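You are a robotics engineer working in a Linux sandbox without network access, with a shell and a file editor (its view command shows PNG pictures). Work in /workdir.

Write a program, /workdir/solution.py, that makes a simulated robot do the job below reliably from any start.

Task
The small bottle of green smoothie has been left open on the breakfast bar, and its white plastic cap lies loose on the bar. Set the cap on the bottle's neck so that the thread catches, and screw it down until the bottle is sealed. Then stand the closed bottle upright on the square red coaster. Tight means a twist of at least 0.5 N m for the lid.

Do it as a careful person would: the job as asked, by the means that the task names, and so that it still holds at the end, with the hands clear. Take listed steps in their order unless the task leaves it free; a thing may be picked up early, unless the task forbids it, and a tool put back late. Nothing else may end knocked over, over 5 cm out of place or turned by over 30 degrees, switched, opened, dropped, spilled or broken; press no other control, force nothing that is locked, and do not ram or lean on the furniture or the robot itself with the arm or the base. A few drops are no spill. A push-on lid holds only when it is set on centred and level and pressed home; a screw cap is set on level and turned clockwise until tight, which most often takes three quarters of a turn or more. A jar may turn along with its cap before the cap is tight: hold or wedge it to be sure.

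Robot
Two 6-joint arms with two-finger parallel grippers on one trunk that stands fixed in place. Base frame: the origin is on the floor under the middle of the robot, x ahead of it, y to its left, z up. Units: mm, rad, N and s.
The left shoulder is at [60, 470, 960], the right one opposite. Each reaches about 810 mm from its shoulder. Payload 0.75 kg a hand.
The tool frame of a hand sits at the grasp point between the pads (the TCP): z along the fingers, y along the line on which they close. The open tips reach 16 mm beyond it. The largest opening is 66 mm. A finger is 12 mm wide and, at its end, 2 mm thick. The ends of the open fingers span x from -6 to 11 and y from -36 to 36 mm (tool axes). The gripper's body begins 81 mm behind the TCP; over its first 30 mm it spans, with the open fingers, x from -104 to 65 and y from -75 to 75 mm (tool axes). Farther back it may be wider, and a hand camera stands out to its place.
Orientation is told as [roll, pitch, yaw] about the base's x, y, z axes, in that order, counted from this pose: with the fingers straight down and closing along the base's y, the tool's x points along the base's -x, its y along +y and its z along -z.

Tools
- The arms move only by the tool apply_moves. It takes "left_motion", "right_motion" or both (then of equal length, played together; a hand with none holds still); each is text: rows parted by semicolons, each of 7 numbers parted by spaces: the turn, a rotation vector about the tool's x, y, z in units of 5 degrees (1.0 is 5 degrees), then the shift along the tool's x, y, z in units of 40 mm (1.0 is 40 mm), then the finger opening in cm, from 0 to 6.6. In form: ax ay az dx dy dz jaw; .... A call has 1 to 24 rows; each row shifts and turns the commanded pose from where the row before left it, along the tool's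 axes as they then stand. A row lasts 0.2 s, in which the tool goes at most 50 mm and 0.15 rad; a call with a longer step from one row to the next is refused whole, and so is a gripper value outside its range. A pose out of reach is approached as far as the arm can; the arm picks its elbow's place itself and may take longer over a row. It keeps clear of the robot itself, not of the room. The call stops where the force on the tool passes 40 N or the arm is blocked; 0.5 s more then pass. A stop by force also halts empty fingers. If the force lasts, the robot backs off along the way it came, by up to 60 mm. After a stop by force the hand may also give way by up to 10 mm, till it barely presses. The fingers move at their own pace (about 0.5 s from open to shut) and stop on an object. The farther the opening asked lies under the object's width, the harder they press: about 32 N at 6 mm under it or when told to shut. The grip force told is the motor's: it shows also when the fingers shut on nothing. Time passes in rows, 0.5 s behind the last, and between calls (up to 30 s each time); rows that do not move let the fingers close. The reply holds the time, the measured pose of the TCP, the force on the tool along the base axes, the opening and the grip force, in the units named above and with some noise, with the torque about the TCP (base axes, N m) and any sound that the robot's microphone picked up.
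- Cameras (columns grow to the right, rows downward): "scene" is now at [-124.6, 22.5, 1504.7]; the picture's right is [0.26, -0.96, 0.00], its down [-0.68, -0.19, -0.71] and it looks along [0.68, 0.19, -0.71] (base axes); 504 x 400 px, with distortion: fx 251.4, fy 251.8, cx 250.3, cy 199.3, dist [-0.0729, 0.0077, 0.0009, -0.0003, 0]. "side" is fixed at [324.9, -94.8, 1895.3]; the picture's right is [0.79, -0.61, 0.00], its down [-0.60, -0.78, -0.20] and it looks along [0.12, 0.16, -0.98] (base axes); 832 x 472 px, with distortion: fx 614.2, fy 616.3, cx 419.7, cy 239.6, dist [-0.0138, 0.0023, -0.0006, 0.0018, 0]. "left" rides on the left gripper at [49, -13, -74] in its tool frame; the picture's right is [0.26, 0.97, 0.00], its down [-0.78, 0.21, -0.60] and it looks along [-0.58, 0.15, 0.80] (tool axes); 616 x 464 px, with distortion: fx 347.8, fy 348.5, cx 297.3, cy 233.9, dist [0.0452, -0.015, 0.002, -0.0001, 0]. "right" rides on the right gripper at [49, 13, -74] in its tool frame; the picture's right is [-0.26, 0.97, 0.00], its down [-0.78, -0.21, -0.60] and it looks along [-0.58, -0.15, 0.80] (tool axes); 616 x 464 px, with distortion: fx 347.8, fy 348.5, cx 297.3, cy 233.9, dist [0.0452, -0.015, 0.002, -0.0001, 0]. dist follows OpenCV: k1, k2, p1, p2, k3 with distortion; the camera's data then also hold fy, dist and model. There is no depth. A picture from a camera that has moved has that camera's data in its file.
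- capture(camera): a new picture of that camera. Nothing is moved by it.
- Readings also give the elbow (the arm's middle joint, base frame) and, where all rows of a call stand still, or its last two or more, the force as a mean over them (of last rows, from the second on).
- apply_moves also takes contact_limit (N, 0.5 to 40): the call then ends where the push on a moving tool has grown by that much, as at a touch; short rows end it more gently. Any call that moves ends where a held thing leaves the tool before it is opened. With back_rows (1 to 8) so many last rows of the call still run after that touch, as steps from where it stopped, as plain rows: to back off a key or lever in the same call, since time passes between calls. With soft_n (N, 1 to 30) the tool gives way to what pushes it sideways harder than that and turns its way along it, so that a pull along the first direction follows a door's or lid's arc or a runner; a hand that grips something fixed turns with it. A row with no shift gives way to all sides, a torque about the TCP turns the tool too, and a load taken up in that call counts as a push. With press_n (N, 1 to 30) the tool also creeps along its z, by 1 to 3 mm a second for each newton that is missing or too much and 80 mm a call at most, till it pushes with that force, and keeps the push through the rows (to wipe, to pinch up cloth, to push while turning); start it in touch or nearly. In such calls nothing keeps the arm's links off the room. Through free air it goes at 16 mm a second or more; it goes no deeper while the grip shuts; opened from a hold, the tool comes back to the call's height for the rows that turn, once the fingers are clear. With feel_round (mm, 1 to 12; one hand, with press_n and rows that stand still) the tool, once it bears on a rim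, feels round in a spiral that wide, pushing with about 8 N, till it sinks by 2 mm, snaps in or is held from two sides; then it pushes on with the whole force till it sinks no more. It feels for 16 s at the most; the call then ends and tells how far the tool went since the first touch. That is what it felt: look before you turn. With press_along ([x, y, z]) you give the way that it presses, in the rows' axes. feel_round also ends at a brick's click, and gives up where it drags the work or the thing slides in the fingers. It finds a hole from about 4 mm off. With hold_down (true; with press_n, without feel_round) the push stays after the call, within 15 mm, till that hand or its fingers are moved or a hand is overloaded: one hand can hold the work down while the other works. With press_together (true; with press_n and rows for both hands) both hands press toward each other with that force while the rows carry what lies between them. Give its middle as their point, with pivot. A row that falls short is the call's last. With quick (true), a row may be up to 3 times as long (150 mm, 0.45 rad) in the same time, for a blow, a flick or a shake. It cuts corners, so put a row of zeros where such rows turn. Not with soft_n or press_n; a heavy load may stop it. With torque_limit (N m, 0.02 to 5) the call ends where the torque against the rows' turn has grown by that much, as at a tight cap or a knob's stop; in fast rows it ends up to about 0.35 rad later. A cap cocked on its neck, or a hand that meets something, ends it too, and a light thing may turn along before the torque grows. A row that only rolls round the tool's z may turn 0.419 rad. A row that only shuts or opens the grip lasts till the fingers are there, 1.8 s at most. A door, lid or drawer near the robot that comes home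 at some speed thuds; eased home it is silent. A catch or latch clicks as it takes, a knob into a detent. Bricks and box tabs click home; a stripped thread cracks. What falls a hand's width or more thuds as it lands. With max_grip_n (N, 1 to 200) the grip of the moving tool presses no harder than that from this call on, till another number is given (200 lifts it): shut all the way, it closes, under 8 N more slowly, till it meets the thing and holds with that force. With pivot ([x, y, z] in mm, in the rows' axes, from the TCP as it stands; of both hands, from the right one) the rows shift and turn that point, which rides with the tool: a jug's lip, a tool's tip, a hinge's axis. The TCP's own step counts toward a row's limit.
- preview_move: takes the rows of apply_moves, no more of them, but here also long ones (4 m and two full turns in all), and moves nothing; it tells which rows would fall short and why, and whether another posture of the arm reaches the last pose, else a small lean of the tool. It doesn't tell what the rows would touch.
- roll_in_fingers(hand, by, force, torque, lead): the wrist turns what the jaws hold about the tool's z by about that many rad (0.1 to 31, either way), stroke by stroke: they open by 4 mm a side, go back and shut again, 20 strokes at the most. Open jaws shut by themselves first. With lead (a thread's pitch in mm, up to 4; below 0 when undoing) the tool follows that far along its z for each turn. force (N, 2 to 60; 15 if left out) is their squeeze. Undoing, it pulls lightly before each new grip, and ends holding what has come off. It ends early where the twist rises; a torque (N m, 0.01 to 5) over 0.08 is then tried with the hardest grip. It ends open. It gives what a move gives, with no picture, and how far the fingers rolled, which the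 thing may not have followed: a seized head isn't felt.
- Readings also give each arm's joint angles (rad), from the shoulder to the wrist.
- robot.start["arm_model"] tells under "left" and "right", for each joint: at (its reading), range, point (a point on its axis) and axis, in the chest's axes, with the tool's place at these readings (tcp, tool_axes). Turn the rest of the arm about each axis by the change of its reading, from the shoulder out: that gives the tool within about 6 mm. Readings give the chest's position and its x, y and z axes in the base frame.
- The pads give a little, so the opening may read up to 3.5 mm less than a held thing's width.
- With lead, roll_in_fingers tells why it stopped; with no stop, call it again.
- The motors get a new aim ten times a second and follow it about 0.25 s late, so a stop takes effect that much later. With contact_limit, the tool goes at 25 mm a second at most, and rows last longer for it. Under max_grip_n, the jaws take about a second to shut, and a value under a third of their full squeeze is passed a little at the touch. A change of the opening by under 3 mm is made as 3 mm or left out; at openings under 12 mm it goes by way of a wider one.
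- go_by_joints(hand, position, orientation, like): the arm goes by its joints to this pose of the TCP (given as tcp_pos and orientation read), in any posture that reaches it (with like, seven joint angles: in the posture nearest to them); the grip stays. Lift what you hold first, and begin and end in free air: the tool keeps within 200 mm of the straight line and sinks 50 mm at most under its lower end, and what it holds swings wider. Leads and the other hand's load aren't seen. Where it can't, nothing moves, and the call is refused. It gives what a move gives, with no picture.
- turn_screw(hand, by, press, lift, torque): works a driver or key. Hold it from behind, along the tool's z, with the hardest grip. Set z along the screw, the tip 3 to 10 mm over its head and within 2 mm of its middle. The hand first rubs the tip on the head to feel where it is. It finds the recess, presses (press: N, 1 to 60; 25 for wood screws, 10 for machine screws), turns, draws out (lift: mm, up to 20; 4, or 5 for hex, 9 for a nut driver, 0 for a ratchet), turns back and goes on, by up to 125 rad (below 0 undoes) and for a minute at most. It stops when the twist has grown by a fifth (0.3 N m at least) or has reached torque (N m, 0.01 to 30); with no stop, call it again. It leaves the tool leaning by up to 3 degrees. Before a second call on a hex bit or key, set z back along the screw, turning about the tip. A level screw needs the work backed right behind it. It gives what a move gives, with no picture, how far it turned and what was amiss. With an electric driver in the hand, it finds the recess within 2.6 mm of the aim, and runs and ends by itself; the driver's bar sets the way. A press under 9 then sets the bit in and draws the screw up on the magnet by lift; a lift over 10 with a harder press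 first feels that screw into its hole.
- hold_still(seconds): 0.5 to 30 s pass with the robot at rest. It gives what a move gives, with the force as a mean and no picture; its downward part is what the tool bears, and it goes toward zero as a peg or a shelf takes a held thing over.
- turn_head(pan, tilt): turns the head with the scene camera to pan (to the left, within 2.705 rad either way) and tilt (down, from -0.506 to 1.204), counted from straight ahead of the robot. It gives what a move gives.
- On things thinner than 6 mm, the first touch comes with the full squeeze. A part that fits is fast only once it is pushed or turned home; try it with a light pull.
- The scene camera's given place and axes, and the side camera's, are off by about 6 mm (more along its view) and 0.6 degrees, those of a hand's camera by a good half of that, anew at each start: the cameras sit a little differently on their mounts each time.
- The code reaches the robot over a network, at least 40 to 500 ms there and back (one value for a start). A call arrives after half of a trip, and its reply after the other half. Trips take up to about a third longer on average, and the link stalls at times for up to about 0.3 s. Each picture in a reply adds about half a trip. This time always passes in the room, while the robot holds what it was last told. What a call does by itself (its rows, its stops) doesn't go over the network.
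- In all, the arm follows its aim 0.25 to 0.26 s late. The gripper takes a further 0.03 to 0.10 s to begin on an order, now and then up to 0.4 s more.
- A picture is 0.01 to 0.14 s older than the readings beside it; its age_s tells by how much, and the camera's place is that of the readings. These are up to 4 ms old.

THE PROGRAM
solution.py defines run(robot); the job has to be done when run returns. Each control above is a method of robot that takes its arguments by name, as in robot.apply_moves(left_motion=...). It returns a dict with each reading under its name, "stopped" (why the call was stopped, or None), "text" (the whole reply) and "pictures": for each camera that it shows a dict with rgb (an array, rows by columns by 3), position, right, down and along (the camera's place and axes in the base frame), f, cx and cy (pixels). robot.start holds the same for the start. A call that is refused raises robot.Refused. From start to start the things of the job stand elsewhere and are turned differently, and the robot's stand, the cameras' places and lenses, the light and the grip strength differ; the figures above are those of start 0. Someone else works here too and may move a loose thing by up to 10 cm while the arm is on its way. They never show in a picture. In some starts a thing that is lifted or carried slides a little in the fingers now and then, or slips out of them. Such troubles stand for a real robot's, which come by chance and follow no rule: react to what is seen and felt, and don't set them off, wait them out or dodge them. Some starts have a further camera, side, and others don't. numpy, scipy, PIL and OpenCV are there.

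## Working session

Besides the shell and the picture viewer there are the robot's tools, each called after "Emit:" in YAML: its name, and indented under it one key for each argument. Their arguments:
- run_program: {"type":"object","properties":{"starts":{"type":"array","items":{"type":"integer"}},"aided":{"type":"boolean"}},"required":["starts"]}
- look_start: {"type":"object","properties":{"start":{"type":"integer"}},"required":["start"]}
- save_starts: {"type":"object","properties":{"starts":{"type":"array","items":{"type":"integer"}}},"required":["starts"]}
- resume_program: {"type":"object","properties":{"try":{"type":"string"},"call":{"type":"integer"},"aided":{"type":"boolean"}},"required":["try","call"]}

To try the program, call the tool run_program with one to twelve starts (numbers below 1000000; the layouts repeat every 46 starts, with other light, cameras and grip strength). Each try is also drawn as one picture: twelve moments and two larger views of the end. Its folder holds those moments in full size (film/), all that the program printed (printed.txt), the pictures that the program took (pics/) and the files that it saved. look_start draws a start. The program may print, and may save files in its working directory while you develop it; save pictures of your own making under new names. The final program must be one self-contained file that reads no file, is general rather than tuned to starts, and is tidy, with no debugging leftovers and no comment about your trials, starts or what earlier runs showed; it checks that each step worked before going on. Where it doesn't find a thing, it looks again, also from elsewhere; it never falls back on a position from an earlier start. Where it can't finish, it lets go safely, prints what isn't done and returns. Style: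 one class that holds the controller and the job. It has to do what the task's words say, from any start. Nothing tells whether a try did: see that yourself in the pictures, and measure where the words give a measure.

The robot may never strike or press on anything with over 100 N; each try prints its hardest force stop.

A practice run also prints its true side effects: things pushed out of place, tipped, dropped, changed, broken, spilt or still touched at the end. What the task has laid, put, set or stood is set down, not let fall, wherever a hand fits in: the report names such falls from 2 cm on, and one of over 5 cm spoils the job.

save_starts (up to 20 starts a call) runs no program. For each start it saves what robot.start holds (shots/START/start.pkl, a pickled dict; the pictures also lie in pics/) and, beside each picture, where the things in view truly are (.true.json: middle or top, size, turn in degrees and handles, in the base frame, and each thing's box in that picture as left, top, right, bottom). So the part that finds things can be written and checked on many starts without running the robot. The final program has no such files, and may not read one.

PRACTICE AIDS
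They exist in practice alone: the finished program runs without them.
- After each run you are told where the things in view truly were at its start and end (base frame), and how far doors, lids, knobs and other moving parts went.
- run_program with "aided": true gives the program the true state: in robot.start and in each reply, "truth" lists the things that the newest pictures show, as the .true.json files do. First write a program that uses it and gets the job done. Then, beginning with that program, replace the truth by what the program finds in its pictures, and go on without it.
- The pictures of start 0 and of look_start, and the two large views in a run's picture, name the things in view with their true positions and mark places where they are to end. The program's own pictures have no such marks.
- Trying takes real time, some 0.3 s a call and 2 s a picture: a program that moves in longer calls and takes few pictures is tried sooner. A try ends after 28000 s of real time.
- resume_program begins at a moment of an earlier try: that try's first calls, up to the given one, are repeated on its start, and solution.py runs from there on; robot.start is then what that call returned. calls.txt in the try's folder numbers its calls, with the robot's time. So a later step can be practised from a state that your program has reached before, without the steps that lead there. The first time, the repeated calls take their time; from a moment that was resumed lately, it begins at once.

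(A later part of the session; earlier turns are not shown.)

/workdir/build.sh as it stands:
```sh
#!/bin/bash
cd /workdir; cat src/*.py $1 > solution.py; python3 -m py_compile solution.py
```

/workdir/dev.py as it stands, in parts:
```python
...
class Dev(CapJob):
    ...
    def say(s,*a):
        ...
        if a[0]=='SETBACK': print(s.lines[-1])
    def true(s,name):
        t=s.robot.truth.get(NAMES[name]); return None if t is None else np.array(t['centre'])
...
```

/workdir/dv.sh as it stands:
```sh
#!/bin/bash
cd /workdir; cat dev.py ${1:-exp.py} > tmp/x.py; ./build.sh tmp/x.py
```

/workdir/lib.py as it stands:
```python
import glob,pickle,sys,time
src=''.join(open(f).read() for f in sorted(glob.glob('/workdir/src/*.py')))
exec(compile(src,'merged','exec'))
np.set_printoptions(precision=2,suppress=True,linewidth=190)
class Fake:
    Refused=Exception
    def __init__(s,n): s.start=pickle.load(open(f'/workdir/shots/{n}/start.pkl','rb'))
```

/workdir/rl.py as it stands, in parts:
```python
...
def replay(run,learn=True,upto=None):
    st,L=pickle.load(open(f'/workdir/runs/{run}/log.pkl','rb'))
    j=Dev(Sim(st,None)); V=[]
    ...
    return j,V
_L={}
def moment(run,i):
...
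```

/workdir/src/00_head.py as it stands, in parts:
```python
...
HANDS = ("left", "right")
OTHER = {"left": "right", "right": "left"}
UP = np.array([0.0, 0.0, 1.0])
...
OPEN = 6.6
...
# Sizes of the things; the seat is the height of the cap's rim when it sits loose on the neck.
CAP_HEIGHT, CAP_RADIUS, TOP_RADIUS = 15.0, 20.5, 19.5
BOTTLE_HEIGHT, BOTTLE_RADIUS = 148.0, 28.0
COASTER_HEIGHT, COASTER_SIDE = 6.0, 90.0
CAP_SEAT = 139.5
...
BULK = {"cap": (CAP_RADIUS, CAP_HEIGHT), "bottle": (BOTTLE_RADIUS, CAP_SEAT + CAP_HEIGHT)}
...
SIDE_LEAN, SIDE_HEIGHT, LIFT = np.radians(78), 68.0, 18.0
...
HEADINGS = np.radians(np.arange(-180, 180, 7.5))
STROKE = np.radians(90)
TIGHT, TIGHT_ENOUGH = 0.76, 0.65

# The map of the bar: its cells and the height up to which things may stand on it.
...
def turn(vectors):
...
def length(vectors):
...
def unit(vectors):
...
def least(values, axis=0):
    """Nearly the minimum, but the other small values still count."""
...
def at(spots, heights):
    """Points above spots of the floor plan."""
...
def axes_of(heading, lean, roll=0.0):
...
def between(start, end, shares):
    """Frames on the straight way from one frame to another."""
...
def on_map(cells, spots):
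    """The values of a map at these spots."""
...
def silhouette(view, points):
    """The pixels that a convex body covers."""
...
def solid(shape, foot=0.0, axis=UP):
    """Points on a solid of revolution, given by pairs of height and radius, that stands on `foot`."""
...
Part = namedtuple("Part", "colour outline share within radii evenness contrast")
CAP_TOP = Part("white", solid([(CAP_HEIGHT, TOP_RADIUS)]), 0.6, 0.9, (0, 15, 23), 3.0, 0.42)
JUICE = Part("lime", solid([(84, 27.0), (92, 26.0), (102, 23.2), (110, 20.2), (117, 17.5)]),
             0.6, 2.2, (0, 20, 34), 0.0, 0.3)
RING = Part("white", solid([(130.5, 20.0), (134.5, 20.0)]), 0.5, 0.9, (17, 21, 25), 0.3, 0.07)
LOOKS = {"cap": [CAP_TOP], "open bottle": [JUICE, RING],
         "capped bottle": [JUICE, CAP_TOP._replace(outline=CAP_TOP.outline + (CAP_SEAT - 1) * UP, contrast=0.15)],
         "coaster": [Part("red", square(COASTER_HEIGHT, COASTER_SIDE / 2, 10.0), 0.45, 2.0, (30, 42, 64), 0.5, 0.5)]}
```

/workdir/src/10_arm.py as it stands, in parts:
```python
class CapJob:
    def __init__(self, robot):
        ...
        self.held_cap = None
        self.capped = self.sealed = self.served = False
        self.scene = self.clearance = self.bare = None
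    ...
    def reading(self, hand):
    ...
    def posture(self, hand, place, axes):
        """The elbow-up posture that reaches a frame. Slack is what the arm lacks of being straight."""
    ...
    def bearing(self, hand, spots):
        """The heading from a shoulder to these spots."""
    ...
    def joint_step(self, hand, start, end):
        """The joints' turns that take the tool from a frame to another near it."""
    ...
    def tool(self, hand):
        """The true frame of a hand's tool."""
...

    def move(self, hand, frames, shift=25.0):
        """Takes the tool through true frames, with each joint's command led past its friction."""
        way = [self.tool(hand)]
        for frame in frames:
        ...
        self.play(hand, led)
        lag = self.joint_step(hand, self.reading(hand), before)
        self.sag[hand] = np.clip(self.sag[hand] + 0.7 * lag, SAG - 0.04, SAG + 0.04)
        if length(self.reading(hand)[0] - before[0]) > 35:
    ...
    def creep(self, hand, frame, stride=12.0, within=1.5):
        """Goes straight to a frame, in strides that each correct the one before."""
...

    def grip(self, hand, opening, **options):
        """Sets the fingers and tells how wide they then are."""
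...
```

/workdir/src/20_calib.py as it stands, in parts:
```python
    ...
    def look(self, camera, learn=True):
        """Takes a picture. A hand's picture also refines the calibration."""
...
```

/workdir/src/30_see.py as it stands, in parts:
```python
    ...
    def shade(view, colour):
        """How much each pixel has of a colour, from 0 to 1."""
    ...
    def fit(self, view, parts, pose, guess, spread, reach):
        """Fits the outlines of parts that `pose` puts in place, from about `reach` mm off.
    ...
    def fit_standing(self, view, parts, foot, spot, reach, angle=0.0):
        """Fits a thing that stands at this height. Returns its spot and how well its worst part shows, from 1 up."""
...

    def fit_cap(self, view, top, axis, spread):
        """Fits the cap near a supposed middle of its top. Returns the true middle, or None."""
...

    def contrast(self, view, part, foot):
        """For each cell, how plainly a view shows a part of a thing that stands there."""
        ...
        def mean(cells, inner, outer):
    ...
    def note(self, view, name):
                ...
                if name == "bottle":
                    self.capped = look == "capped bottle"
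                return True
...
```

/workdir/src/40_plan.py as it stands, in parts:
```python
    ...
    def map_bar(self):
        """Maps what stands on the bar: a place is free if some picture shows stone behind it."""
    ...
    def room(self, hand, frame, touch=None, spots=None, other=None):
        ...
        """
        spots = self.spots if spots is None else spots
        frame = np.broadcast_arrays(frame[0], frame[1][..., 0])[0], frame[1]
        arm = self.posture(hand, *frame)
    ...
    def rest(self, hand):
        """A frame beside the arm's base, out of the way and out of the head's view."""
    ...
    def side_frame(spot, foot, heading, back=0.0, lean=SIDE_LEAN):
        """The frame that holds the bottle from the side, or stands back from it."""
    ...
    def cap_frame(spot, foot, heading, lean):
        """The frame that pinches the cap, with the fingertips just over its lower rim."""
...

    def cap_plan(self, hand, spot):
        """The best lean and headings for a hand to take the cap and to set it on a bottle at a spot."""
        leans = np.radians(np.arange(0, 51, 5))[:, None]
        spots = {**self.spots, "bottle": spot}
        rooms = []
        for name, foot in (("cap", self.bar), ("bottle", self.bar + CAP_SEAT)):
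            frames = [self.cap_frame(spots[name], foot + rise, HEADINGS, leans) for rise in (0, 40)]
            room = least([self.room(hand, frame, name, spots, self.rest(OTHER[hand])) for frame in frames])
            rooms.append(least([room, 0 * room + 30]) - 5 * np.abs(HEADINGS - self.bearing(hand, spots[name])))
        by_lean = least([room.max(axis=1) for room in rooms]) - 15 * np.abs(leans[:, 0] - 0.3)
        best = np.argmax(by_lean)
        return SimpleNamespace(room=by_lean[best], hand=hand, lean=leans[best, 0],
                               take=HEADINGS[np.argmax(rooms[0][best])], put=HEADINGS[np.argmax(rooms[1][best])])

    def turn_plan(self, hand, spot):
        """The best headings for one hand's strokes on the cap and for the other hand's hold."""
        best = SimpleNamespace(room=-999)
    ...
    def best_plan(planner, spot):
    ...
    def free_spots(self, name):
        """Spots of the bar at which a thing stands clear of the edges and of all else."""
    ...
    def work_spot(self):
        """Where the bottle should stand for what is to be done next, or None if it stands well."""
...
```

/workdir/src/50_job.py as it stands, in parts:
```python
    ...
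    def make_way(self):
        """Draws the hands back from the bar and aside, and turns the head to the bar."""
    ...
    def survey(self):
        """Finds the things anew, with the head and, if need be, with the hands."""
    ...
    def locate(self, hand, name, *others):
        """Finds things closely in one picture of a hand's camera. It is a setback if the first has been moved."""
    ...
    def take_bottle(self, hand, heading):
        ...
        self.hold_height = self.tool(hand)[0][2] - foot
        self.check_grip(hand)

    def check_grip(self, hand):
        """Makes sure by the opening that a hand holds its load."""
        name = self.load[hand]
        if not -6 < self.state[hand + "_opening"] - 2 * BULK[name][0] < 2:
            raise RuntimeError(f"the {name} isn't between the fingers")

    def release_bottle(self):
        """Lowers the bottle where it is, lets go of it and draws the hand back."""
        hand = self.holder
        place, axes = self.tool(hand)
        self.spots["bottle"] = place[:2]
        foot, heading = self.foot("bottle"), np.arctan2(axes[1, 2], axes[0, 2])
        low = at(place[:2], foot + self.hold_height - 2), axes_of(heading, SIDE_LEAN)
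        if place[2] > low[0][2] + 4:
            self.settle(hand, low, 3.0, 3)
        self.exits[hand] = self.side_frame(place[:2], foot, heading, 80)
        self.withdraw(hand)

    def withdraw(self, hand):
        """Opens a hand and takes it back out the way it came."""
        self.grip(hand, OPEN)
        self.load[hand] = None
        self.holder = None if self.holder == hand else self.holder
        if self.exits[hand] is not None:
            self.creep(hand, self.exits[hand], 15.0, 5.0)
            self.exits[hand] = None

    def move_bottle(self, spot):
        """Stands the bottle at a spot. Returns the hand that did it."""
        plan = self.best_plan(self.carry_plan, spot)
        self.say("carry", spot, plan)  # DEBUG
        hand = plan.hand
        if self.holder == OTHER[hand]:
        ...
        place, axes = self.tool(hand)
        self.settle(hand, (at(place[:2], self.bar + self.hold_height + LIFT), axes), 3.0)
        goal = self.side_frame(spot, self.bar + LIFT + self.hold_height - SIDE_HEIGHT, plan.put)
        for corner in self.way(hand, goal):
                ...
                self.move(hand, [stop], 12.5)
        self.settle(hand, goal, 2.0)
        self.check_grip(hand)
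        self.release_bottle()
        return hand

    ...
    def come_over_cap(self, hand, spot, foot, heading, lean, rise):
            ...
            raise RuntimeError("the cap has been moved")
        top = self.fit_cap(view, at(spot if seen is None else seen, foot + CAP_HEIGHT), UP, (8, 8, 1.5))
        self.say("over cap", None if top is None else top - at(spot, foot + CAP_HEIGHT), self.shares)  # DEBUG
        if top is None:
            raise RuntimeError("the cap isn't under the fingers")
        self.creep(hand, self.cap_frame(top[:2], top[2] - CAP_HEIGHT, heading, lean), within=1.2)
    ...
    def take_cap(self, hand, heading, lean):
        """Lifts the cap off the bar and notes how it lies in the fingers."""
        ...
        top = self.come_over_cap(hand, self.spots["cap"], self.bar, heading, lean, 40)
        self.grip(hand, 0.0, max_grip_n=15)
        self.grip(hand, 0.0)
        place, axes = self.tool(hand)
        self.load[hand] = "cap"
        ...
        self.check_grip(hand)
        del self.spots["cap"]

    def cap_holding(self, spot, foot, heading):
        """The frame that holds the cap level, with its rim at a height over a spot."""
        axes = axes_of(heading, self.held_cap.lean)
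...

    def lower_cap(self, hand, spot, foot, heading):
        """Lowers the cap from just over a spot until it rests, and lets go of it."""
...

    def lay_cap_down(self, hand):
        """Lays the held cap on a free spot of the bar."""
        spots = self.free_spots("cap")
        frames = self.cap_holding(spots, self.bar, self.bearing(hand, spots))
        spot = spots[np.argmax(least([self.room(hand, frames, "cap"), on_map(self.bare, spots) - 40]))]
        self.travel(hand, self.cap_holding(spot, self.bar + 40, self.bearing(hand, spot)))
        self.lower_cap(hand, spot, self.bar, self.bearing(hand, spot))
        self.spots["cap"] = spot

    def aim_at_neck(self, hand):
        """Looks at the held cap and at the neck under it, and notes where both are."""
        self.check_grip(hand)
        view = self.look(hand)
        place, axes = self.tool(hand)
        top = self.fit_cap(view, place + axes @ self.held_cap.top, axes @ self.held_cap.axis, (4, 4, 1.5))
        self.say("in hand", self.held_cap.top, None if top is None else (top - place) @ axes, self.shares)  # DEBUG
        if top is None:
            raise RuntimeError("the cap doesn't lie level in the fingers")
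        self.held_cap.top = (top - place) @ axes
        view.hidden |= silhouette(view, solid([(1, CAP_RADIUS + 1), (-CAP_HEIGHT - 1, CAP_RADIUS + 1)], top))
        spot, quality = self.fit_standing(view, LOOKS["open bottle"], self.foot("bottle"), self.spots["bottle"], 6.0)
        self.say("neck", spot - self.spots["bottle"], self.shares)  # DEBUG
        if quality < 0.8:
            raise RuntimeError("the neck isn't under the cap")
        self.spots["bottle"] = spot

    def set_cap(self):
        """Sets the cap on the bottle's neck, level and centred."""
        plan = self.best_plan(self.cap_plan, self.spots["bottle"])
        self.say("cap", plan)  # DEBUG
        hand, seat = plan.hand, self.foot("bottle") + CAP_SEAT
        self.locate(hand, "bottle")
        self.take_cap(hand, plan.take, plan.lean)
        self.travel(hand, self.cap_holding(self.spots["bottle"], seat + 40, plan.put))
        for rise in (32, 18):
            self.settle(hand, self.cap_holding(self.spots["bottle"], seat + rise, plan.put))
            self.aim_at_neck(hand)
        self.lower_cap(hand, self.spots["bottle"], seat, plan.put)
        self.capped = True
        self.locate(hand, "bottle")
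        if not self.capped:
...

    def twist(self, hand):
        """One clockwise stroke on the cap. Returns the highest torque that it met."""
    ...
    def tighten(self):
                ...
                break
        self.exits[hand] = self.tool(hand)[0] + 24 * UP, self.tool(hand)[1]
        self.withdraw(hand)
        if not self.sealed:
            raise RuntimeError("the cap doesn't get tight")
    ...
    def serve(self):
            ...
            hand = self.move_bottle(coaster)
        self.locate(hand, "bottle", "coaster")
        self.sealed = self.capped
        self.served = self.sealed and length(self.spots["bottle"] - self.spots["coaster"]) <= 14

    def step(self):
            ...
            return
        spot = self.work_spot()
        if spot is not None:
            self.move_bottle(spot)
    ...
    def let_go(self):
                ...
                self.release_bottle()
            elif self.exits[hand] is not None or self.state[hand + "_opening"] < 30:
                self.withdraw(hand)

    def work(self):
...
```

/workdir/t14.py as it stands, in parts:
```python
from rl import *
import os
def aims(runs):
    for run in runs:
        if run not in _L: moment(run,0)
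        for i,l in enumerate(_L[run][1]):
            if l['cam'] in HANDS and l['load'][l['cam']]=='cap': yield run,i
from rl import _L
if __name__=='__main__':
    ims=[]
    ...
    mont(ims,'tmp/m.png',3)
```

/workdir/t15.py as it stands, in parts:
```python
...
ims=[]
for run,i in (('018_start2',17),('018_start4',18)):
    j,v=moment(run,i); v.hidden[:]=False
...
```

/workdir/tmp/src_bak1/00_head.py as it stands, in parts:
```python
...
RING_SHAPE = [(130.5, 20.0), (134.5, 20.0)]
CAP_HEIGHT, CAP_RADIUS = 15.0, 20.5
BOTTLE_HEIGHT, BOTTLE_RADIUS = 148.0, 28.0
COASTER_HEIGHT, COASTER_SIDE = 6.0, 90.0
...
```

View /workdir/tmp/m.png

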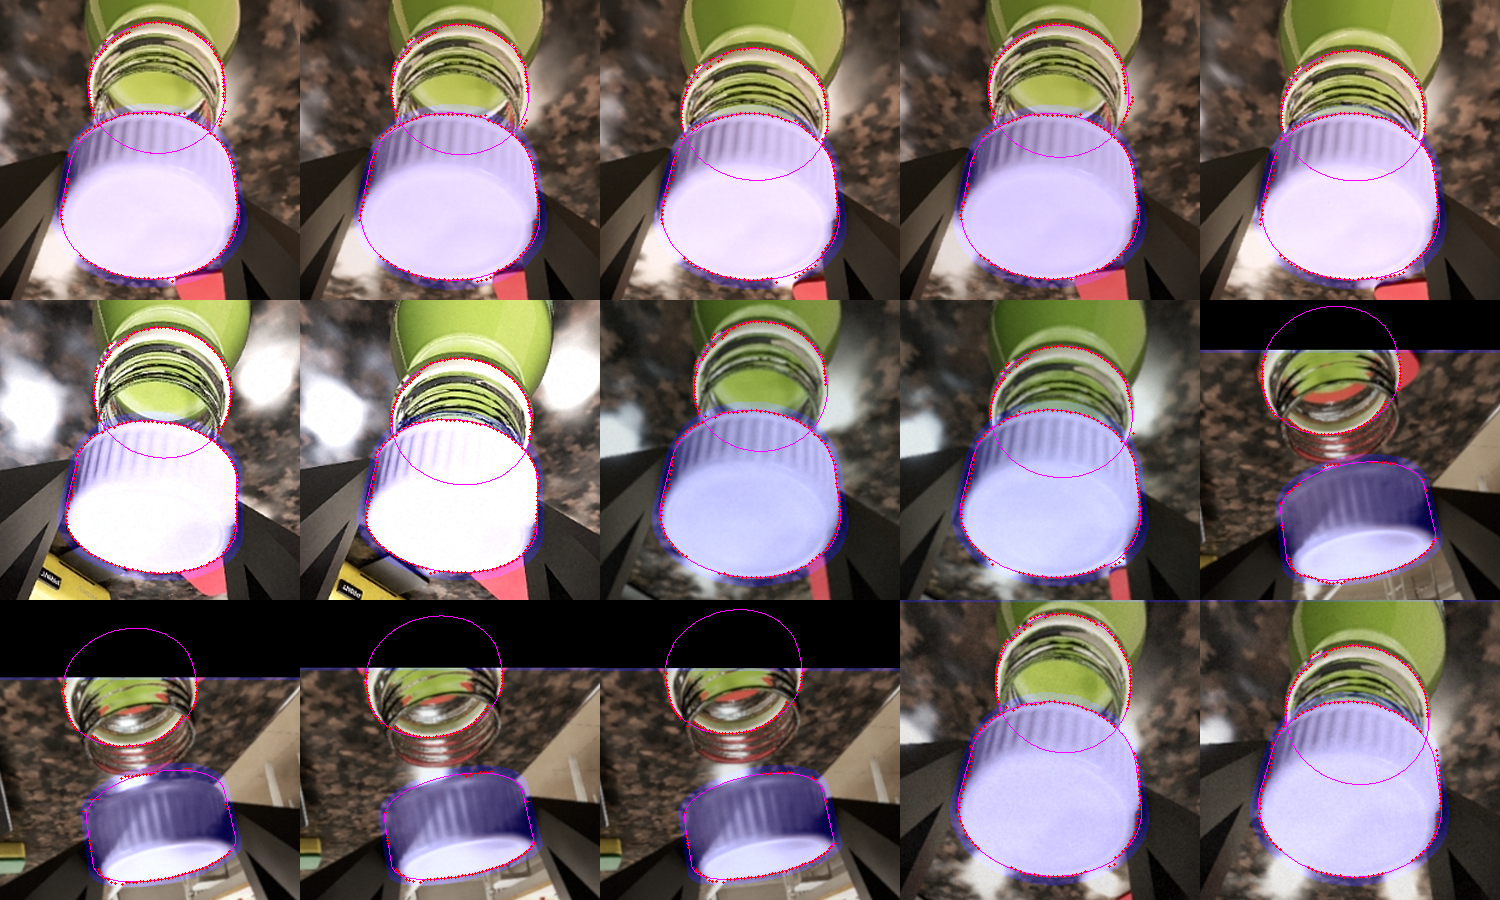

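```bash
cd /workdir; cat > exp2.py <<'E'
def run(robot):
    j=Dev(robot)
    def T(n):
        for x in j.state['truth']:
            if x['name']==NAMES[n]: return np.array(x['centre']),x.get('tilt'),x.get('yaw')
        return np.zeros(3),-1,-1
    try:
        j.make_way(); j.survey()
        s=j.work_spot()
        if s is not None: j.move_bottle(s)
        plan=j.best_plan(j.cap_plan,j.spots['bottle']); h=plan.hand; seat=j.bar+CAP_SEAT
        j.locate(h,'bottle'); j.take_cap(h,plan.take,plan.lean); j.grip(h,0.0,max_grip_n=200)
        j.travel(h,j.cap_holding(j.spots['bottle'],seat+40,plan.put))
        ahead=np.array([np.cos(plan.put),np.sin(plan.put),0]); side=np.cross(UP,ahead)
        for da,ds,low in ((2,0,5),(-2,0,5),(3,0,5),(-3,0,5),(0,2,5),(0,-3,5),(4,0,5),(-4,0,5),(3,0,9),(-3,0,9),(4,0,9),(0,4,9),(5,0,5)):
            offs=[]
            for rise in (30,24,19,16,13):
                j.settle(h,j.cap_holding(j.spots['bottle'],seat+rise,plan.put),1.0,2)
                offs.append(T('cap')[0]-j.tool(h)[0])
            off=np.mean(offs,0); b=T('bottle')[0]; R=j.tool(h)[1]
            goal=lambda rise:(np.array([b[0],b[1],1062+rise])+da*ahead+ds*side-off,j.cap_holding(j.spots['bottle'],seat,plan.put)[1])
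            j.settle(h,goal(13),0.7)
            line='off %d %d low %d tilt0 %s:'%(da,ds,low,T('cap')[1])
            for rise in [r for r in (9,7,5) if r>=low]:
                j.move(h,[goal(rise)],10.0); e=j.tool(h)[0]+off-np.array([b[0],b[1],1062+rise])
                line+=' [%.1f %.1f %.1f t%s f%.0f]'%(e@ahead,e@side,e[2],T('cap')[1],j.state[h+'_contact_force'][2])
            j.grip(h,OPEN); c,t,y=T('cap'); e=c-T('bottle')[0]
            print(line,'-> %.0f %.0f z%.0f t%s'%(e@ahead,e@side,c[2],t),'bottle',T('bottle')[0]-b,flush=True)
            if c[2]<1000: break
            g=(c-off,goal(0)[1]); j.settle(h,g,1.0); j.grip(h,0.0,max_grip_n=15); j.grip(h,0.0,max_grip_n=200)
            j.creep(h,(g[0]+22*UP,g[1]),8.0)
            if T('bottle')[0][2]>991: print('bottle lifted',T('bottle')); break
    except Exception: print(traceback.format_exc()[-900:])
    finally: j.save()
E
./dv.sh exp2.py
```

```text
(no output)
```

Emit:
run_program:
  starts: [2]
  aided: true

```text
start 2: the program ran to its end; ended at 246 s after 136 calls; force stops 0; side effects: smoothie bottle/cap is still touched; picture: runs/019_start2/film.png
truly, at the start (base frame, mm): smoothie bottle middle [529.0, -86.0, 989.0], turned -158.0 degrees; coaster middle [596.0, 26.0, 918.0], turned -116.0 degrees; print button middle [455.0, -227.0, 951.0], slid to -0.0 (shut 0.0, open 2.0); spray bottle trigger middle [402.0, -432.0, 1140.0], turned to -0.0 degrees (shut 0.0, open 20.0); lid middle [430.0, 60.0, 922.0], turned 180.0 degrees; date labeler middle [490.0, -253.0, 940.0], turned 180.0 degrees; spray bottle middle [370.0, -450.0, 1050.0], turned -150.0 degrees; disposer button middle [510.0, -390.0, 928.0], slid to -0.0 (shut 0.0, open 5.0)
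truly, at the end (base frame, mm): smoothie bottle middle [313.0, 118.0, 989.0], turned -157.0 degrees; coaster middle [596.0, 26.0, 918.0], turned -116.0 degrees; spray bottle trigger middle [402.0, -432.0, 1140.0], turned to -0.0 degrees (shut 0.0, open 20.0); spray bottle middle [370.0, -450.0, 1050.0], turned -150.0 degrees; dish brush middle [430.0, -700.0, 935.0], turned -100.0 degrees; print button middle [455.0, -227.0, 951.0], slid to -0.0 (shut 0.0, open 2.0); disposer button middle [510.0, -390.0, 928.0], slid to -0.0 (shut 0.0, open 5.0); lid middle [-19.0, 265.0, 854.0], turned -143.0 degrees; date labeler middle [490.0, -253.0, 940.0], turned 180.0 degrees
truly, parts that move: print button slides from 0 (shut) to 2 (open) mm: -0 at the start, -0 to -0 on the way, -0 at the end; spray bottle trigger turns from 0 (shut) to 20 (open) degrees: -0 at the start, -0 to -0 on the way, -0 at the end; disposer button slides from 0 (shut) to 5 (open) mm: -0 at the start, -0 to -0 on the way, -0 at the end; filter faucet lever turns from 0 (shut) to 50 (open) degrees: -0 at the start, -0 to -0 on the way, -0 at the end; kitchen scale tare button slides from 0 (shut) to 2 (open) mm: -0 at the start, -0 to -0 on the way, -0 at the end
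off 2 0 low 5 tilt0 1: [2.8 -0.6 -0.2 t1 f8] [2.4 -0.0 1.7 t1 f10] [1.9 -0.5 3.7 t1 f8] -> 4 -2 z1065 t27 bottle [0. 0. 0.]
off -2 0 low 5 tilt0 27: [-0.6 -0.2 4.6 t26 f24] [-0.9 -0.6 5.6 t21 f25] [-2.8 -1.5 4.1 t4 f25] -> -303 -130 z853 t87 bottle [0. 0. 0.]
```

```bash
cd /workdir; cat > t17.py <<'E'
from t16 import *
from rl import _L
runs=['015_start0','016_start0','017_start0']+['018_start%d'%k for k in (1,2,4,5)]
D=[]
for run,i in aims(runs):
    j,v=moment(run,i); h=v.camera
    C=pickle.load(open(f'/workdir/runs/{run}/calls.pkl','rb')); c=_L[run][1][i]['call']
    D.append((run,i,j,v,{x['name']:x for x in C[c-1][3]['truth']}))
def trial(name,sh,tilt,sz,power=1,show=False):
    E=[]
    for run,i,j,v,T in D:
        v.hidden[:]=False; v.hidden[:3]=True
        j.shade=lambda view,c:CapJob.shade(view,c)**(power if c=='white' else 1)
        p,R=j.tool(v.camera)
        side=unit(R[:,1]*[1,1,0]); ahead=np.cross(side,UP); ahead*=np.sign(ahead@(p-v.place))
        ax=UP if run!='018_start1' else unit(UP+np.radians(5)*ahead)
        top,axis,s,val=fit5(j,v,p+R@[-1,0,4.5],ax,side,sh,[4,4,4,tilt,.001])
        mid=top-7.5*axis
        v.hidden|=silhouette(v,solid([(1,21.5),(-16,21.5)],top,axis))
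        b=np.array(T['smoothie bottle']['centre']); l=np.array(T['lid']['centre'])
        w,s2=j.fit(v,[RING],np.add,at(j.spots['bottle'],j.bar),np.array([8,8,sz]),5)
        e=(mid-w)-(l-b+[0,0,74]); E.append([e@ahead,e@side,e[2],np.degrees(val[3])*np.sign(np.cross(side,UP)@ahead),s])
    E=np.array(E); print(name,'mean',E.mean(0),'sd',E.std(0))
    if show: print(E.T)
if __name__=='__main__':
  for pw in (1,.5):
    for R,Rt,H in ((20.15,19.2,15),(19.8,18.9,15),(20.3,18.8,14.5)):
      for tilt in (.15,.001):
        trial('pw %.1f R %.2f H %.1f tilt %.3f'%(pw,R,H,tilt),shape(R,Rt,1.3,H),tilt,.01,pw)
E
python3 t17.py
```

```text
pw 1.0 R 20.15 H 15.0 tilt 0.150 mean [ 1.56  0.4  -1.94 -1.47  0.78] sd [0.7  0.66 0.91 1.57 0.08]
pw 1.0 R 20.15 H 15.0 tilt 0.001 mean [ 1.03  0.17 -1.25 -0.    0.74] sd [0.43 0.52 0.33 0.   0.09]
pw 1.0 R 19.80 H 15.0 tilt 0.150 mean [ 0.45  0.21 -0.86 -1.09  0.78] sd [0.65 0.64 0.81 1.51 0.08]
pw 1.0 R 19.80 H 15.0 tilt 0.001 mean [ 0.08  0.04 -0.37 -0.    0.75] sd [0.43 0.52 0.33 0.   0.09]
pw 1.0 R 20.30 H 14.5 tilt 0.150 mean [ 1.67  0.37 -2.22 -2.48  0.77] sd [0.78 0.69 0.98 1.69 0.06]
pw 1.0 R 20.30 H 14.5 tilt 0.001 mean [ 0.81 -0.   -1.12 -0.    0.74] sd [0.44 0.5  0.34 0.   0.07]
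pw 0.5 R 20.15 H 15.0 tilt 0.150 mean [ 0.91  0.16 -1.79 -3.49  0.75] sd [1.28 0.72 0.85 4.73 0.12]
pw 0.5 R 20.15 H 15.0 tilt 0.001 mean [ 0.49 -0.01 -0.8  -0.    0.73] sd [1.71 0.97 1.26 0.   0.09]
pw 0.5 R 19.80 H 15.0 tilt 0.150 mean [ 0.08  0.09 -0.85 -2.79  0.76] sd [0.92 0.65 0.94 4.08 0.11]
pw 0.5 R 19.80 H 15.0 tilt 0.001 mean [-0.46 -0.16  0.07 -0.    0.74] sd [1.75 1.   1.3  0.   0.1 ]
pw 0.5 R 20.30 H 14.5 tilt 0.150 mean [ 0.94  0.09 -1.91 -4.04  0.74] sd [1.34 0.78 0.83 4.24 0.11]
pw 0.5 R 20.30 H 14.5 tilt 0.001 mean [ 0.21 -0.24 -0.6  -0.    0.71] sd [1.8  1.02 1.37 0.   0.1 ]
```

```bash
cd /workdir; cat > t18.py <<'E'
import t17
from t17 import *
from rl import _L
def fit6(j,view,top,axis,side,shape,spread,reach=6):
    parts=[CAP_TOP._replace(outline=solid(s),within=0.5) for s in ([shape[0]],shape)]
    base=np.c_[np.cross(side,axis),side,axis]
    def pose(points,v): return top+v[:3]+points@(base@turn([v[4],v[3],0])).T
    v,sh=j.fit(view,parts,pose,np.zeros(5),np.array(spread),reach)
    return top+v[:3],(base@turn([v[4],v[3],0]))[:,2],sh.mean(),v
for f in (fit5,fit6):
  t17.fit5=f
  for sh in ([(0,18.9),(-1.3,19.75),(-15.3,19.75)],[(0,19.2),(-1.3,19.75),(-15.3,19.75)],[(0,18.6),(-1.3,19.75),(-15.3,19.75)]):
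    for tilt in (.15,.001): trial('%s %s %.3f'%(f.__name__,sh[0],tilt),sh,tilt,.01)
E
python3 t18.py; cat fake.py | head -40
```

```text
fit5 (0, 18.9) 0.150 mean [ 0.33  0.19 -0.56 -0.15  0.78] sd [0.67 0.67 0.86 1.56 0.07]
fit5 (0, 18.9) 0.001 mean [ 0.31  0.18 -0.52 -0.    0.79] sd [0.46 0.54 0.34 0.   0.09]
fit5 (0, 19.2) 0.150 mean [ 0.47  0.22 -0.81  0.07  0.8 ] sd [0.62 0.64 0.82 1.43 0.08]
fit5 (0, 19.2) 0.001 mean [ 0.51  0.24 -0.84  0.    0.78] sd [0.45 0.56 0.33 0.   0.1 ]
fit5 (0, 18.6) 0.150 mean [ 0.28  0.21 -0.44 -0.66  0.78] sd [0.65 0.68 0.82 1.47 0.07]
fit5 (0, 18.6) 0.001 mean [ 0.06  0.07 -0.13 -0.    0.77] sd [0.44 0.52 0.36 0.   0.08]
fit6 (0, 18.9) 0.150 mean [ 0.15 -0.17 -0.38 -0.29  0.7 ] sd [0.57 0.52 0.56 0.93 0.08]
fit6 (0, 18.9) 0.001 mean [-0.03 -0.23 -0.22 -0.    0.7 ] sd [0.4  0.48 0.29 0.   0.08]
fit6 (0, 19.2) 0.150 mean [ 0.61 -0.02 -0.92 -0.19  0.71] sd [0.6  0.56 0.55 0.76 0.08]
fit6 (0, 19.2) 0.001 mean [ 0.48 -0.06 -0.8  -0.    0.71] sd [0.48 0.52 0.35 0.   0.09]
fit6 (0, 18.6) 0.150 mean [-0.33 -0.28  0.16 -0.49  0.69] sd [0.5  0.51 0.52 1.2  0.07]
fit6 (0, 18.6) 0.001 mean [-0.55 -0.37  0.36 -0.    0.68] sd [0.36 0.45 0.22 0.   0.07]
# kinematic stand-in for the robot, to catch code errors offline
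from lib import *
exec(open('/workdir/dev.py').read())
class Sim:
    Refused=ValueError
    def __init__(s,start,pics): s.start=start; s.st=dict(start); s.pics=pics; s.calls=0
    def apply_moves(s,**k):
        s.calls+=1
        for h in HANDS:
            if h+'_motion' in k:
                p=np.array(s.st[h+'_tcp_pos'],float); R=Rotation.from_euler('xyz',s.st[h+'_orientation']).as_matrix()@FINGERS_DOWN
                for row in k[h+'_motion'].split(';'):
                    r=np.array(row.split(),float); p=p+R@r[3:6]*40; R=R@turn(r[:3]*np.radians(5))
                s.st={**s.st,h+'_tcp_pos':p,h+'_orientation':Rotation.from_matrix(R@FINGERS_DOWN).as_euler('xyz')}
        return s.st
    def turn_head(s,**k): return s.st
    def capture(s,camera): return {'pictures':{camera:s.pics[camera]}}
```

```bash
cd /workdir; python3 - <<'E'
import re
def sub(path,a,b):
    s=open(path).read(); assert s.count(a)==1,(path,a,s.count(a)); open(path,'w').write(s.replace(a,b))
sub('src/00_head.py','''CAP_HEIGHT, CAP_RADIUS, TOP_RADIUS = 15.0, 20.5, 19.5
''','''CAP_HEIGHT, CAP_RADIUS = 15.0, 20.5
''')
sub('src/00_head.py','''CAP_TOP = Part("white", solid([(CAP_HEIGHT, TOP_RADIUS)]), 0.6, 0.9, (0, 15, 23), 3.0, 0.42)
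''','''CAP_TOP = Part("white", solid([(CAP_HEIGHT, 19.5)]), 0.6, 0.9, (0, 15, 23), 3.0, 0.42)
CAP_CLOSE_UP = [CAP_TOP._replace(outline=solid(shape), within=0.5)
                for shape in ([(0, 18.9)], [(0, 18.9), (-1.3, 19.75), (-15.3, 19.75)])]
''')
s=open('src/30_see.py').read()
a=s.index('    def fit_cap('); b=s.index('    def contrast(')
s=s[:a]+'''    def fit_cap(self, view, top, axis, spread, hinge=UP):
        """Fits the cap near a supposed middle of its top and axis; it may have turned about a hinge.

        Returns the middle, the axis and the share of its outline that shows.
        """
        axes = turn(np.cross(UP, axis))
        values, shares = self.fit(view, CAP_CLOSE_UP, lambda points, v: v[:3] + points @ (turn(v[3] * hinge) @ axes).T,
                                  [*top, 0.0], np.array(spread, float), 7.0)
        return values[:3], turn(values[3] * hinge) @ axis, shares.mean()

'''+s[b:]
open('src/30_see.py','w').write(s)

sub('src/10_arm.py','''    def move(self, hand, frames, shift=25.0):
        """Takes the tool through true frames, with each joint's command led past its friction."""
''','''    def move(self, hand, frames, shift=25.0, yielding=False):
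        """Takes the tool through true frames, with each joint's command led past its friction.

        What the tool then lacks is made up for in later moves; with `yielding`, its height isn't.
        """
''')
sub('src/10_arm.py','''        lag = self.joint_step(hand, self.reading(hand), before)
''','''        if yielding:
            before = at(before[0], self.reading(hand)[0][2]), before[1]
        lag = self.joint_step(hand, self.reading(hand), before)
''')
sub('src/10_arm.py','''    def grip(self, hand, opening, **options):''','''    def descend(self, hand, frame, early=0.0):
        """Lowers a load till it rests, which should be at a frame or so much `early`. Returns its rise over that."""
        place, axes = frame
        rises = [self.tool(hand)[0][2] - place[2]]
        for rise in np.arange(rises[0] - STRIDE, -14, -STRIDE):
            self.move(hand, [(place + rise * UP, axes)], 10.0, yielding=True)
            rises.append(self.tool(hand)[0][2] - place[2])
            self.say("down %.1f" % rise, self.tool(hand)[0] - place - rise * UP, self.state[hand + "_contact_force"], self.seen())  # DEBUG
            strides = 2 if rises[-1] < early + 4 else 4
            if len(rises) > strides and rises[-1 - strides] - rises[-1] < 0.8 * STRIDE:
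                break
        self.move(hand, [self.tool(hand)], yielding=True)
        return rises[-1]

    def grip(self, hand, opening, **options):''')
sub('src/00_head.py','''STROKE = np.radians(90)
''','''STROKE = np.radians(90)
STRIDE = 2.2
''')

s=open('src/50_job.py').read()
a=s.index('    def release_bottle('); b=s.index('    def move_bottle(')
s=s[:a]+'''    def release_bottle(self):
        """Lowers the bottle where it is, lets go of it and draws the hand back."""
        hand = self.holder
        place, axes = self.tool(hand)
        self.spots["bottle"] = place[:2]
        heading = np.arctan2(axes[1, 2], axes[0, 2])
        if self.lifted:
            self.descend(hand, (at(place[:2], self.foot("bottle") + self.hold_height), axes_of(heading, SIDE_LEAN)))
        self.lifted = False
        self.exits[hand] = self.side_frame(place[:2], self.tool(hand)[0][2] - SIDE_HEIGHT, heading, 80)
        self.release(hand)

    def release(self, hand):
        """Opens a hand and draws it back."""
        self.grip(hand, OPEN)
        self.load[hand] = None
        self.holder = None if self.holder == hand else self.holder
        self.withdraw(hand)

    def withdraw(self, hand):
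        """Takes a hand back out the way it came."""
        if self.exits[hand] is not None:
            self.creep(hand, self.exits[hand], 15.0, 5.0)
            self.exits[hand] = None

'''+s[b:]
s=s.replace('''        self.settle(hand, (at(place[:2], self.bar + self.hold_height + LIFT), axes), 3.0)
''','''        self.look(hand, learn=False)  # DEBUG
        self.lifted = True
        self.settle(hand, (at(place[:2], self.bar + self.hold_height + LIFT), axes), 3.0)
''')
s=s.replace('''                self.check_grip(hand)
                self.move(hand, [stop], 12.5)
''','''                self.check_grip(hand)
                self.move(hand, [stop], 12.5)
                if self.robot.n % 3 == 0: self.look(hand, learn=False)  # DEBUG
''')
s=s.replace('''        self.settle(hand, goal, 2.0)
        self.check_grip(hand)
''','''        self.settle(hand, goal, 2.0)
        self.look(hand, learn=False)  # DEBUG
        self.check_grip(hand)
''')
s=s.replace('''        top = self.fit_cap(view, at(spot if seen is None else seen, foot + CAP_HEIGHT), UP, (8, 8, 1.5))
        self.say("over cap", None if top is None else top - at(spot, foot + CAP_HEIGHT), self.shares)  # DEBUG
        if top is None:
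''','''        top, _, share = self.fit_cap(view, at(spot if seen is None else seen, foot + CAP_HEIGHT), UP, (8, 8, 0.5, 0.001))
        self.say("over cap", top - at(spot, foot + CAP_HEIGHT), share)  # DEBUG
        if share < 0.45:
''')
s=s.replace('''        self.grip(hand, 0.0, max_grip_n=15)
        self.grip(hand, 0.0)
''','''        self.grip(hand, 0.0, max_grip_n=15)
        self.grip(hand, 0.0, max_grip_n=200)
''')
s=s.replace('''        self.creep(hand, self.exits[hand], 15.0, 5.0)
        self.exits[hand] = None
        self.check_grip(hand)
        del self.spots["cap"]
''','''        del self.spots["cap"]
        self.withdraw(hand)
        self.check_grip(hand)
''')
a=s.index('    def lower_cap('); b=s.index('    def twist(')
s=s[:a]+'''    def lay_cap_down(self, hand):
        """Lays the held cap on a free spot of the bar, where it can be taken with a nearly upright hand."""
        spots = self.free_spots("cap")
        headings = self.bearing(hand, spots)
        frames = self.cap_holding(spots, self.bar, headings), self.cap_frame(spots, self.bar, headings, 0.3)
        rooms = least([*(self.room(hand, frame, "cap") for frame in frames), on_map(self.bare, spots) - 40, 0 * headings + 15])
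        best = np.argmax(rooms - 0.03 * length(spots - self.tool(hand)[0][:2]))
        self.say("lay cap", spots[best], rooms[best])  # DEBUG
        self.travel(hand, self.cap_holding(spots[best], self.bar + 40, headings[best]))
        self.exits[hand] = self.tool(hand)
        self.creep(hand, self.cap_holding(spots[best], self.bar + 12, headings[best]), within=3.0)
        self.descend(hand, self.cap_holding(spots[best], self.bar, headings[best]), 4.0)
        self.spots["cap"] = spots[best]
        self.release(hand)

    def aim_at_neck(self, hand):
        """Looks at the held cap and at the neck under it, and notes where both are."""
        self.check_grip(hand)
        view = self.look(hand)
        hidden, view.hidden = view.hidden, np.zeros_like(view.hidden)
        place, axes = self.tool(hand)
        top, axis = place + axes @ self.held_cap.top, axes @ self.held_cap.axis
        top, tilted, _ = self.fit_cap(view, top, axis, (4, 4, 4, 0.15), axes[:, 1])
        self.say("tilt", np.degrees(np.cross(axis, tilted) @ axes[:, 1]), _)  # DEBUG
        if length(tilted - axis) > 0.045:
            axis = tilted
        top, _, share = self.fit_cap(view, top, axis, (4, 4, 4, 0.001))
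        self.say("in hand", self.held_cap.top, (top - place) @ axes, share)  # DEBUG
        if share < 0.45:
            raise RuntimeError("the cap doesn't lie well in the fingers")
        self.held_cap.top, self.held_cap.axis = (top - place) @ axes, axis @ axes
        view.hidden = hidden | silhouette(view, solid([(1, CAP_RADIUS + 1), (-CAP_HEIGHT - 1, CAP_RADIUS + 1)], top, axis))
        spot, quality = self.fit_standing(view, LOOKS["open bottle"], self.foot("bottle"), self.spots["bottle"], 6.0)
        self.say("neck", spot - self.spots["bottle"], self.shares, "off", top - CAP_HEIGHT / 2 * axis - at(spot, self.bar + 147), self.seen())  # DEBUG
        if quality < 0.8:
            raise RuntimeError("the neck isn't under the cap")
        self.spots["bottle"] = spot

    def set_cap(self):
        """Sets the cap on the bottle's neck, level and centred. Where it meets the lip, it tries a little aside."""
        plan = self.best_plan(self.cap_plan, self.spots["bottle"])
        self.say("cap", plan)  # DEBUG
        hand, seat = plan.hand, self.foot("bottle") + CAP_SEAT
        lip = BOTTLE_HEIGHT - CAP_SEAT

        def over_neck(rise, aside=0.0):
            return self.cap_holding(self.spots["bottle"] + aside, seat + rise, plan.put)

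        self.locate(hand, "bottle")
        self.take_cap(hand, plan.take, plan.lean)
        self.travel(hand, over_neck(40))
        self.exits[hand] = over_neck(40)
        for attempt in range(10):
            for rise in (32, 22)[attempt > 0:]:
                self.settle(hand, over_neck(rise))
                self.aim_at_neck(hand)
            aside = 0.9 * np.sqrt(attempt) * np.array([np.cos(2.4 * attempt), np.sin(2.4 * attempt)])
            self.settle(hand, over_neck(19, aside), 1.0)
            if self.descend(hand, over_neck(0, aside), lip) < lip / 2:
                break
            self.move(hand, [over_neck(lip + 6, aside)], 10.0, yielding=True)
        else:
            raise RuntimeError("the cap doesn't go onto the neck")
        self.check_grip(hand)
        self.release(hand)
        self.capped = True
        self.locate(hand, "bottle")
        if not self.capped:
            raise RuntimeError("the cap doesn't sit on the neck")

'''+s[b:]
s=s.replace('''        self.exits[hand] = self.tool(hand)[0] + 24 * UP, self.tool(hand)[1]
        self.withdraw(hand)
''','''        self.exits[hand] = self.tool(hand)[0] + 24 * UP, self.tool(hand)[1]
        self.withdraw(hand)
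''')
s=s.replace('''        self.locate(hand, "bottle", "coaster")
        self.sealed = self.capped
        self.served = self.sealed and length(self.spots["bottle"] - self.spots["coaster"]) <= 14
''','''        self.locate(hand, "bottle", "coaster")
        self.served = length(self.spots["bottle"] - self.spots["coaster"]) <= 14
''')
s=s.replace('''        spot = self.work_spot()
        if spot is not None:''','''        if not self.capped and self.best_plan(self.cap_plan, None).lean > MOST_LEAN:
            plan = self.best_plan(self.cap_plan, None)
            self.say("fetch", plan)  # DEBUG
            self.take_cap(plan.hand, plan.take, plan.lean)
            return
        spot = self.work_spot()
        if spot is not None:''')
s=s.replace('''            elif self.exits[hand] is not None or self.state[hand + "_opening"] < 30:
                self.withdraw(hand)
''','''            elif self.load[hand] == "cap" and self.holds(hand):
                self.withdraw(hand)
            elif self.exits[hand] is not None or self.jaw[hand] < OPEN:
                self.release(hand)
''')
s=s.replace('''    def check_grip(self, hand):
        """Makes sure by the opening that a hand holds its load."""
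        name = self.load[hand]
        if not -6 < self.state[hand + "_opening"] - 2 * BULK[name][0] < 2:
            raise RuntimeError(f"the {name} isn't between the fingers")
''','''    def holds(self, hand):
        """Whether a hand's opening is that of its load."""
        return -6 < self.state[hand + "_opening"] - 2 * BULK[self.load[hand]][0] < 2

    def check_grip(self, hand):
        if not self.holds(hand):
            raise RuntimeError(f"the {self.load[hand]} isn't between the fingers")
''')
open('src/50_job.py','w').write(s)
sub('src/10_arm.py','self.capped = self.sealed = self.served = False','self.lifted = self.capped = self.sealed = self.served = False')
sub('src/00_head.py','STRIDE = 2.2\n','STRIDE = 2.2\nMOST_LEAN = np.radians(26)\n')
sub('src/30_see.py','self.capped = look == "capped bottle"','self.capped = self.sealed or look == "capped bottle"')

s=open('src/40_plan.py').read()
a=s.index('    def cap_plan('); b=s.index('    def turn_plan(')
s=s[:a]+'''    def cap_plan(self, hand, spot):
        """The best lean and headings for a hand to take the cap and, given a spot, to set it on a bottle there."""
        leans = np.arange(0, 0.9 if spot is None else MOST_LEAN, np.radians(5))[:, None]
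        spots = self.spots if spot is None else {**self.spots, "bottle": spot}
        rooms = []
        for name, foot in (("cap", self.bar), ("bottle", self.bar + CAP_SEAT))[:1 if spot is None else 2]:
            frames = [self.cap_frame(spots[name], foot + rise, HEADINGS, leans) for rise in (0, 40)]
            room = least([self.room(hand, frame, name, spots, self.rest(OTHER[hand])) for frame in frames])
            rooms.append(least([room, 0 * room + 30]) - 5 * np.abs(HEADINGS - self.bearing(hand, spots[name])))
        by_lean = least([room.max(axis=1) for room in rooms]) - 15 * np.abs(leans[:, 0] - 0.3)
        by_lean -= 20 * (leans[:, 0] > MOST_LEAN)
        best = np.argmax(by_lean)
        return SimpleNamespace(room=by_lean[best], hand=hand, lean=leans[best, 0],
                               take=HEADINGS[np.argmax(rooms[0][best])], put=HEADINGS[np.argmax(rooms[-1][best])])

'''+s[b:]
open('src/40_plan.py','w').write(s)
sub('dev.py','''    def true(s,name):''','''    def seen(s):
        t={x['name']:x for x in s.state.get('truth') or []}
        if 'lid' not in t or 'smoothie bottle' not in t: return ''
        b=t['smoothie bottle']; return 'T %s t%s b%.0f t%s'%(np.array(t['lid']['centre'])-b['centre']-[0,0,73],t['lid'].get('tilt'),b['centre'][2]-989,b.get('tilt'))
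    def true(s,name):''')
E
cat exp.py; cat lib.py; ./dv.sh; cat > t19.py <<'E'
from rl import *
from rl import _L
import sys
def state(run,i):
    "job state with the map as of the last survey before picture i"
    j,V=replay(run,learn=False,upto=i+1)
    L=pickle.load(open(f'/workdir/runs/{run}/log.pkl','rb'))[1]
    k=max(n for n in range(i+1) if L[n]['cam']=='scene')
    j.views=[v for v in V[:9] if v.camera in HANDS]; j.scene=V[k]; j.spots=dict(L[k+1]['spots']); j.map_bar(); j.spots=dict(L[i]['spots'])
    return j
if __name__=='__main__':
    j=state('018_start2',32)
    C=pickle.load(open('/workdir/runs/018_start2/calls.pkl','rb')); j.state=C[248][3]; j.load['left']='bottle'
    goal=j.side_frame(j.spots['coaster'],j.bar+LIFT,np.radians(-15)); st=j.tool('left')
    fr=between(st,goal,np.linspace(0,1,12)); a=j.posture('left',*fr)
    print(j.spots,st[0]); print(j.room('left',fr,'bottle')); print(a.twist,a.roll,a.bend,a.slack,sep='\n')
E
python3 t19.py
```

```text
def run(robot):
    j=Dev(robot)
    try: j.work()
    except Exception: print(traceback.format_exc()[-900:])
    finally: j.save()
import glob,pickle,sys,time
src=''.join(open(f).read() for f in sorted(glob.glob('/workdir/src/*.py')))
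exec(compile(src,'merged','exec'))
np.set_printoptions(precision=2,suppress=True,linewidth=190)
class Fake:
    Refused=Exception
    def __init__(s,n): s.start=pickle.load(open(f'/workdir/shots/{n}/start.pkl','rb'))
{'bottle': array([308.48, 117.15]), 'coaster': array([589.97,  28.27])} [ 308.57  114.74 1003.43]
[ 25.02  -1.67 -28.27 -40.   -42.37 -44.   -44.   -44.   -40.   -40.   -29.46 -21.78]
[1.73 1.78 1.82 1.85 1.88 1.89 1.9  1.9  1.89 1.86 1.81 1.74]
[-2.32 -2.31 -2.3  -2.29 -2.28 -2.25 -2.23 -2.19 -2.15 -2.09 -2.01 -1.91]
[1.08 1.03 0.98 0.93 0.88 0.84 0.79 0.75 0.71 0.66 0.62 0.59]
[284.23 271.13 256.47 240.43 223.2  204.93 185.75 165.78 145.13 123.88 102.1   79.87]
```

```bash
cd /workdir; ls runs/018_start2/*.png; python3 - <<'E'
import cv2,glob,numpy as np
f=sorted(glob.glob('/workdir/runs/018_start2/d*_map.png'))
cv2.imwrite('/workdir/tmp/m.png',np.hstack([cv2.resize(cv2.imread(x)[100:400,120:480],None,fx=1.5,fy=1.5) for x in f[1:]]))
E
```

```text
runs/018_start2/d01_map.png
runs/018_start2/d02_map.png
runs/018_start2/d03_map.png
runs/018_start2/d04_map.png
runs/018_start2/film.png
```

View /workdir/tmp/m.png

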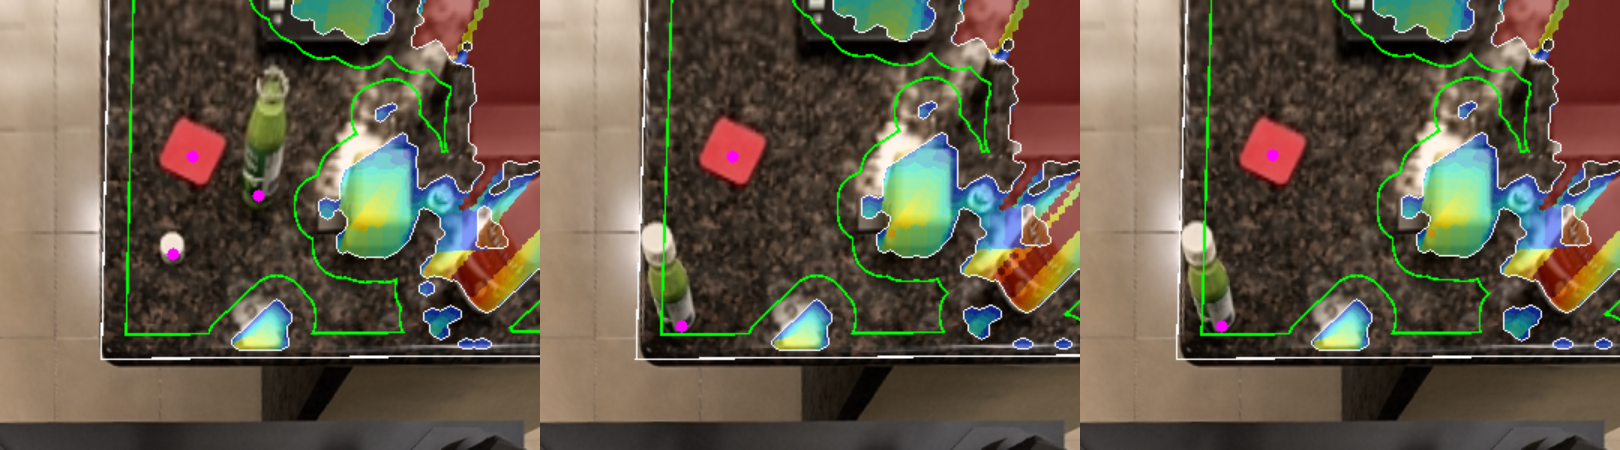

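```bash
cd /workdir; cat > ed.py <<'E'
def sub(path,a,b):
    path='/workdir/'+path
    s=open(path).read(); assert s.count(a)==1,(path,a,s.count(a)); open(path,'w').write(s.replace(a,b))
def cut(path,a,b,new):
    path='/workdir/'+path
    s=open(path).read(); i=s.index(a); k=len(s) if b is None else s.index(b,i); open(path,'w').write(s[:i]+new+s[k:])
E
python3 - <<'E'
from ed import *
sub('src/40_plan.py','''        spots = self.spots if spots is None else spots
        frame =''','''        if spots is None:
            spots = {name: spot for name, spot in self.spots.items() if name != self.load[hand]}
        frame =''')
E
./dv.sh
```

```text
(no output)
```

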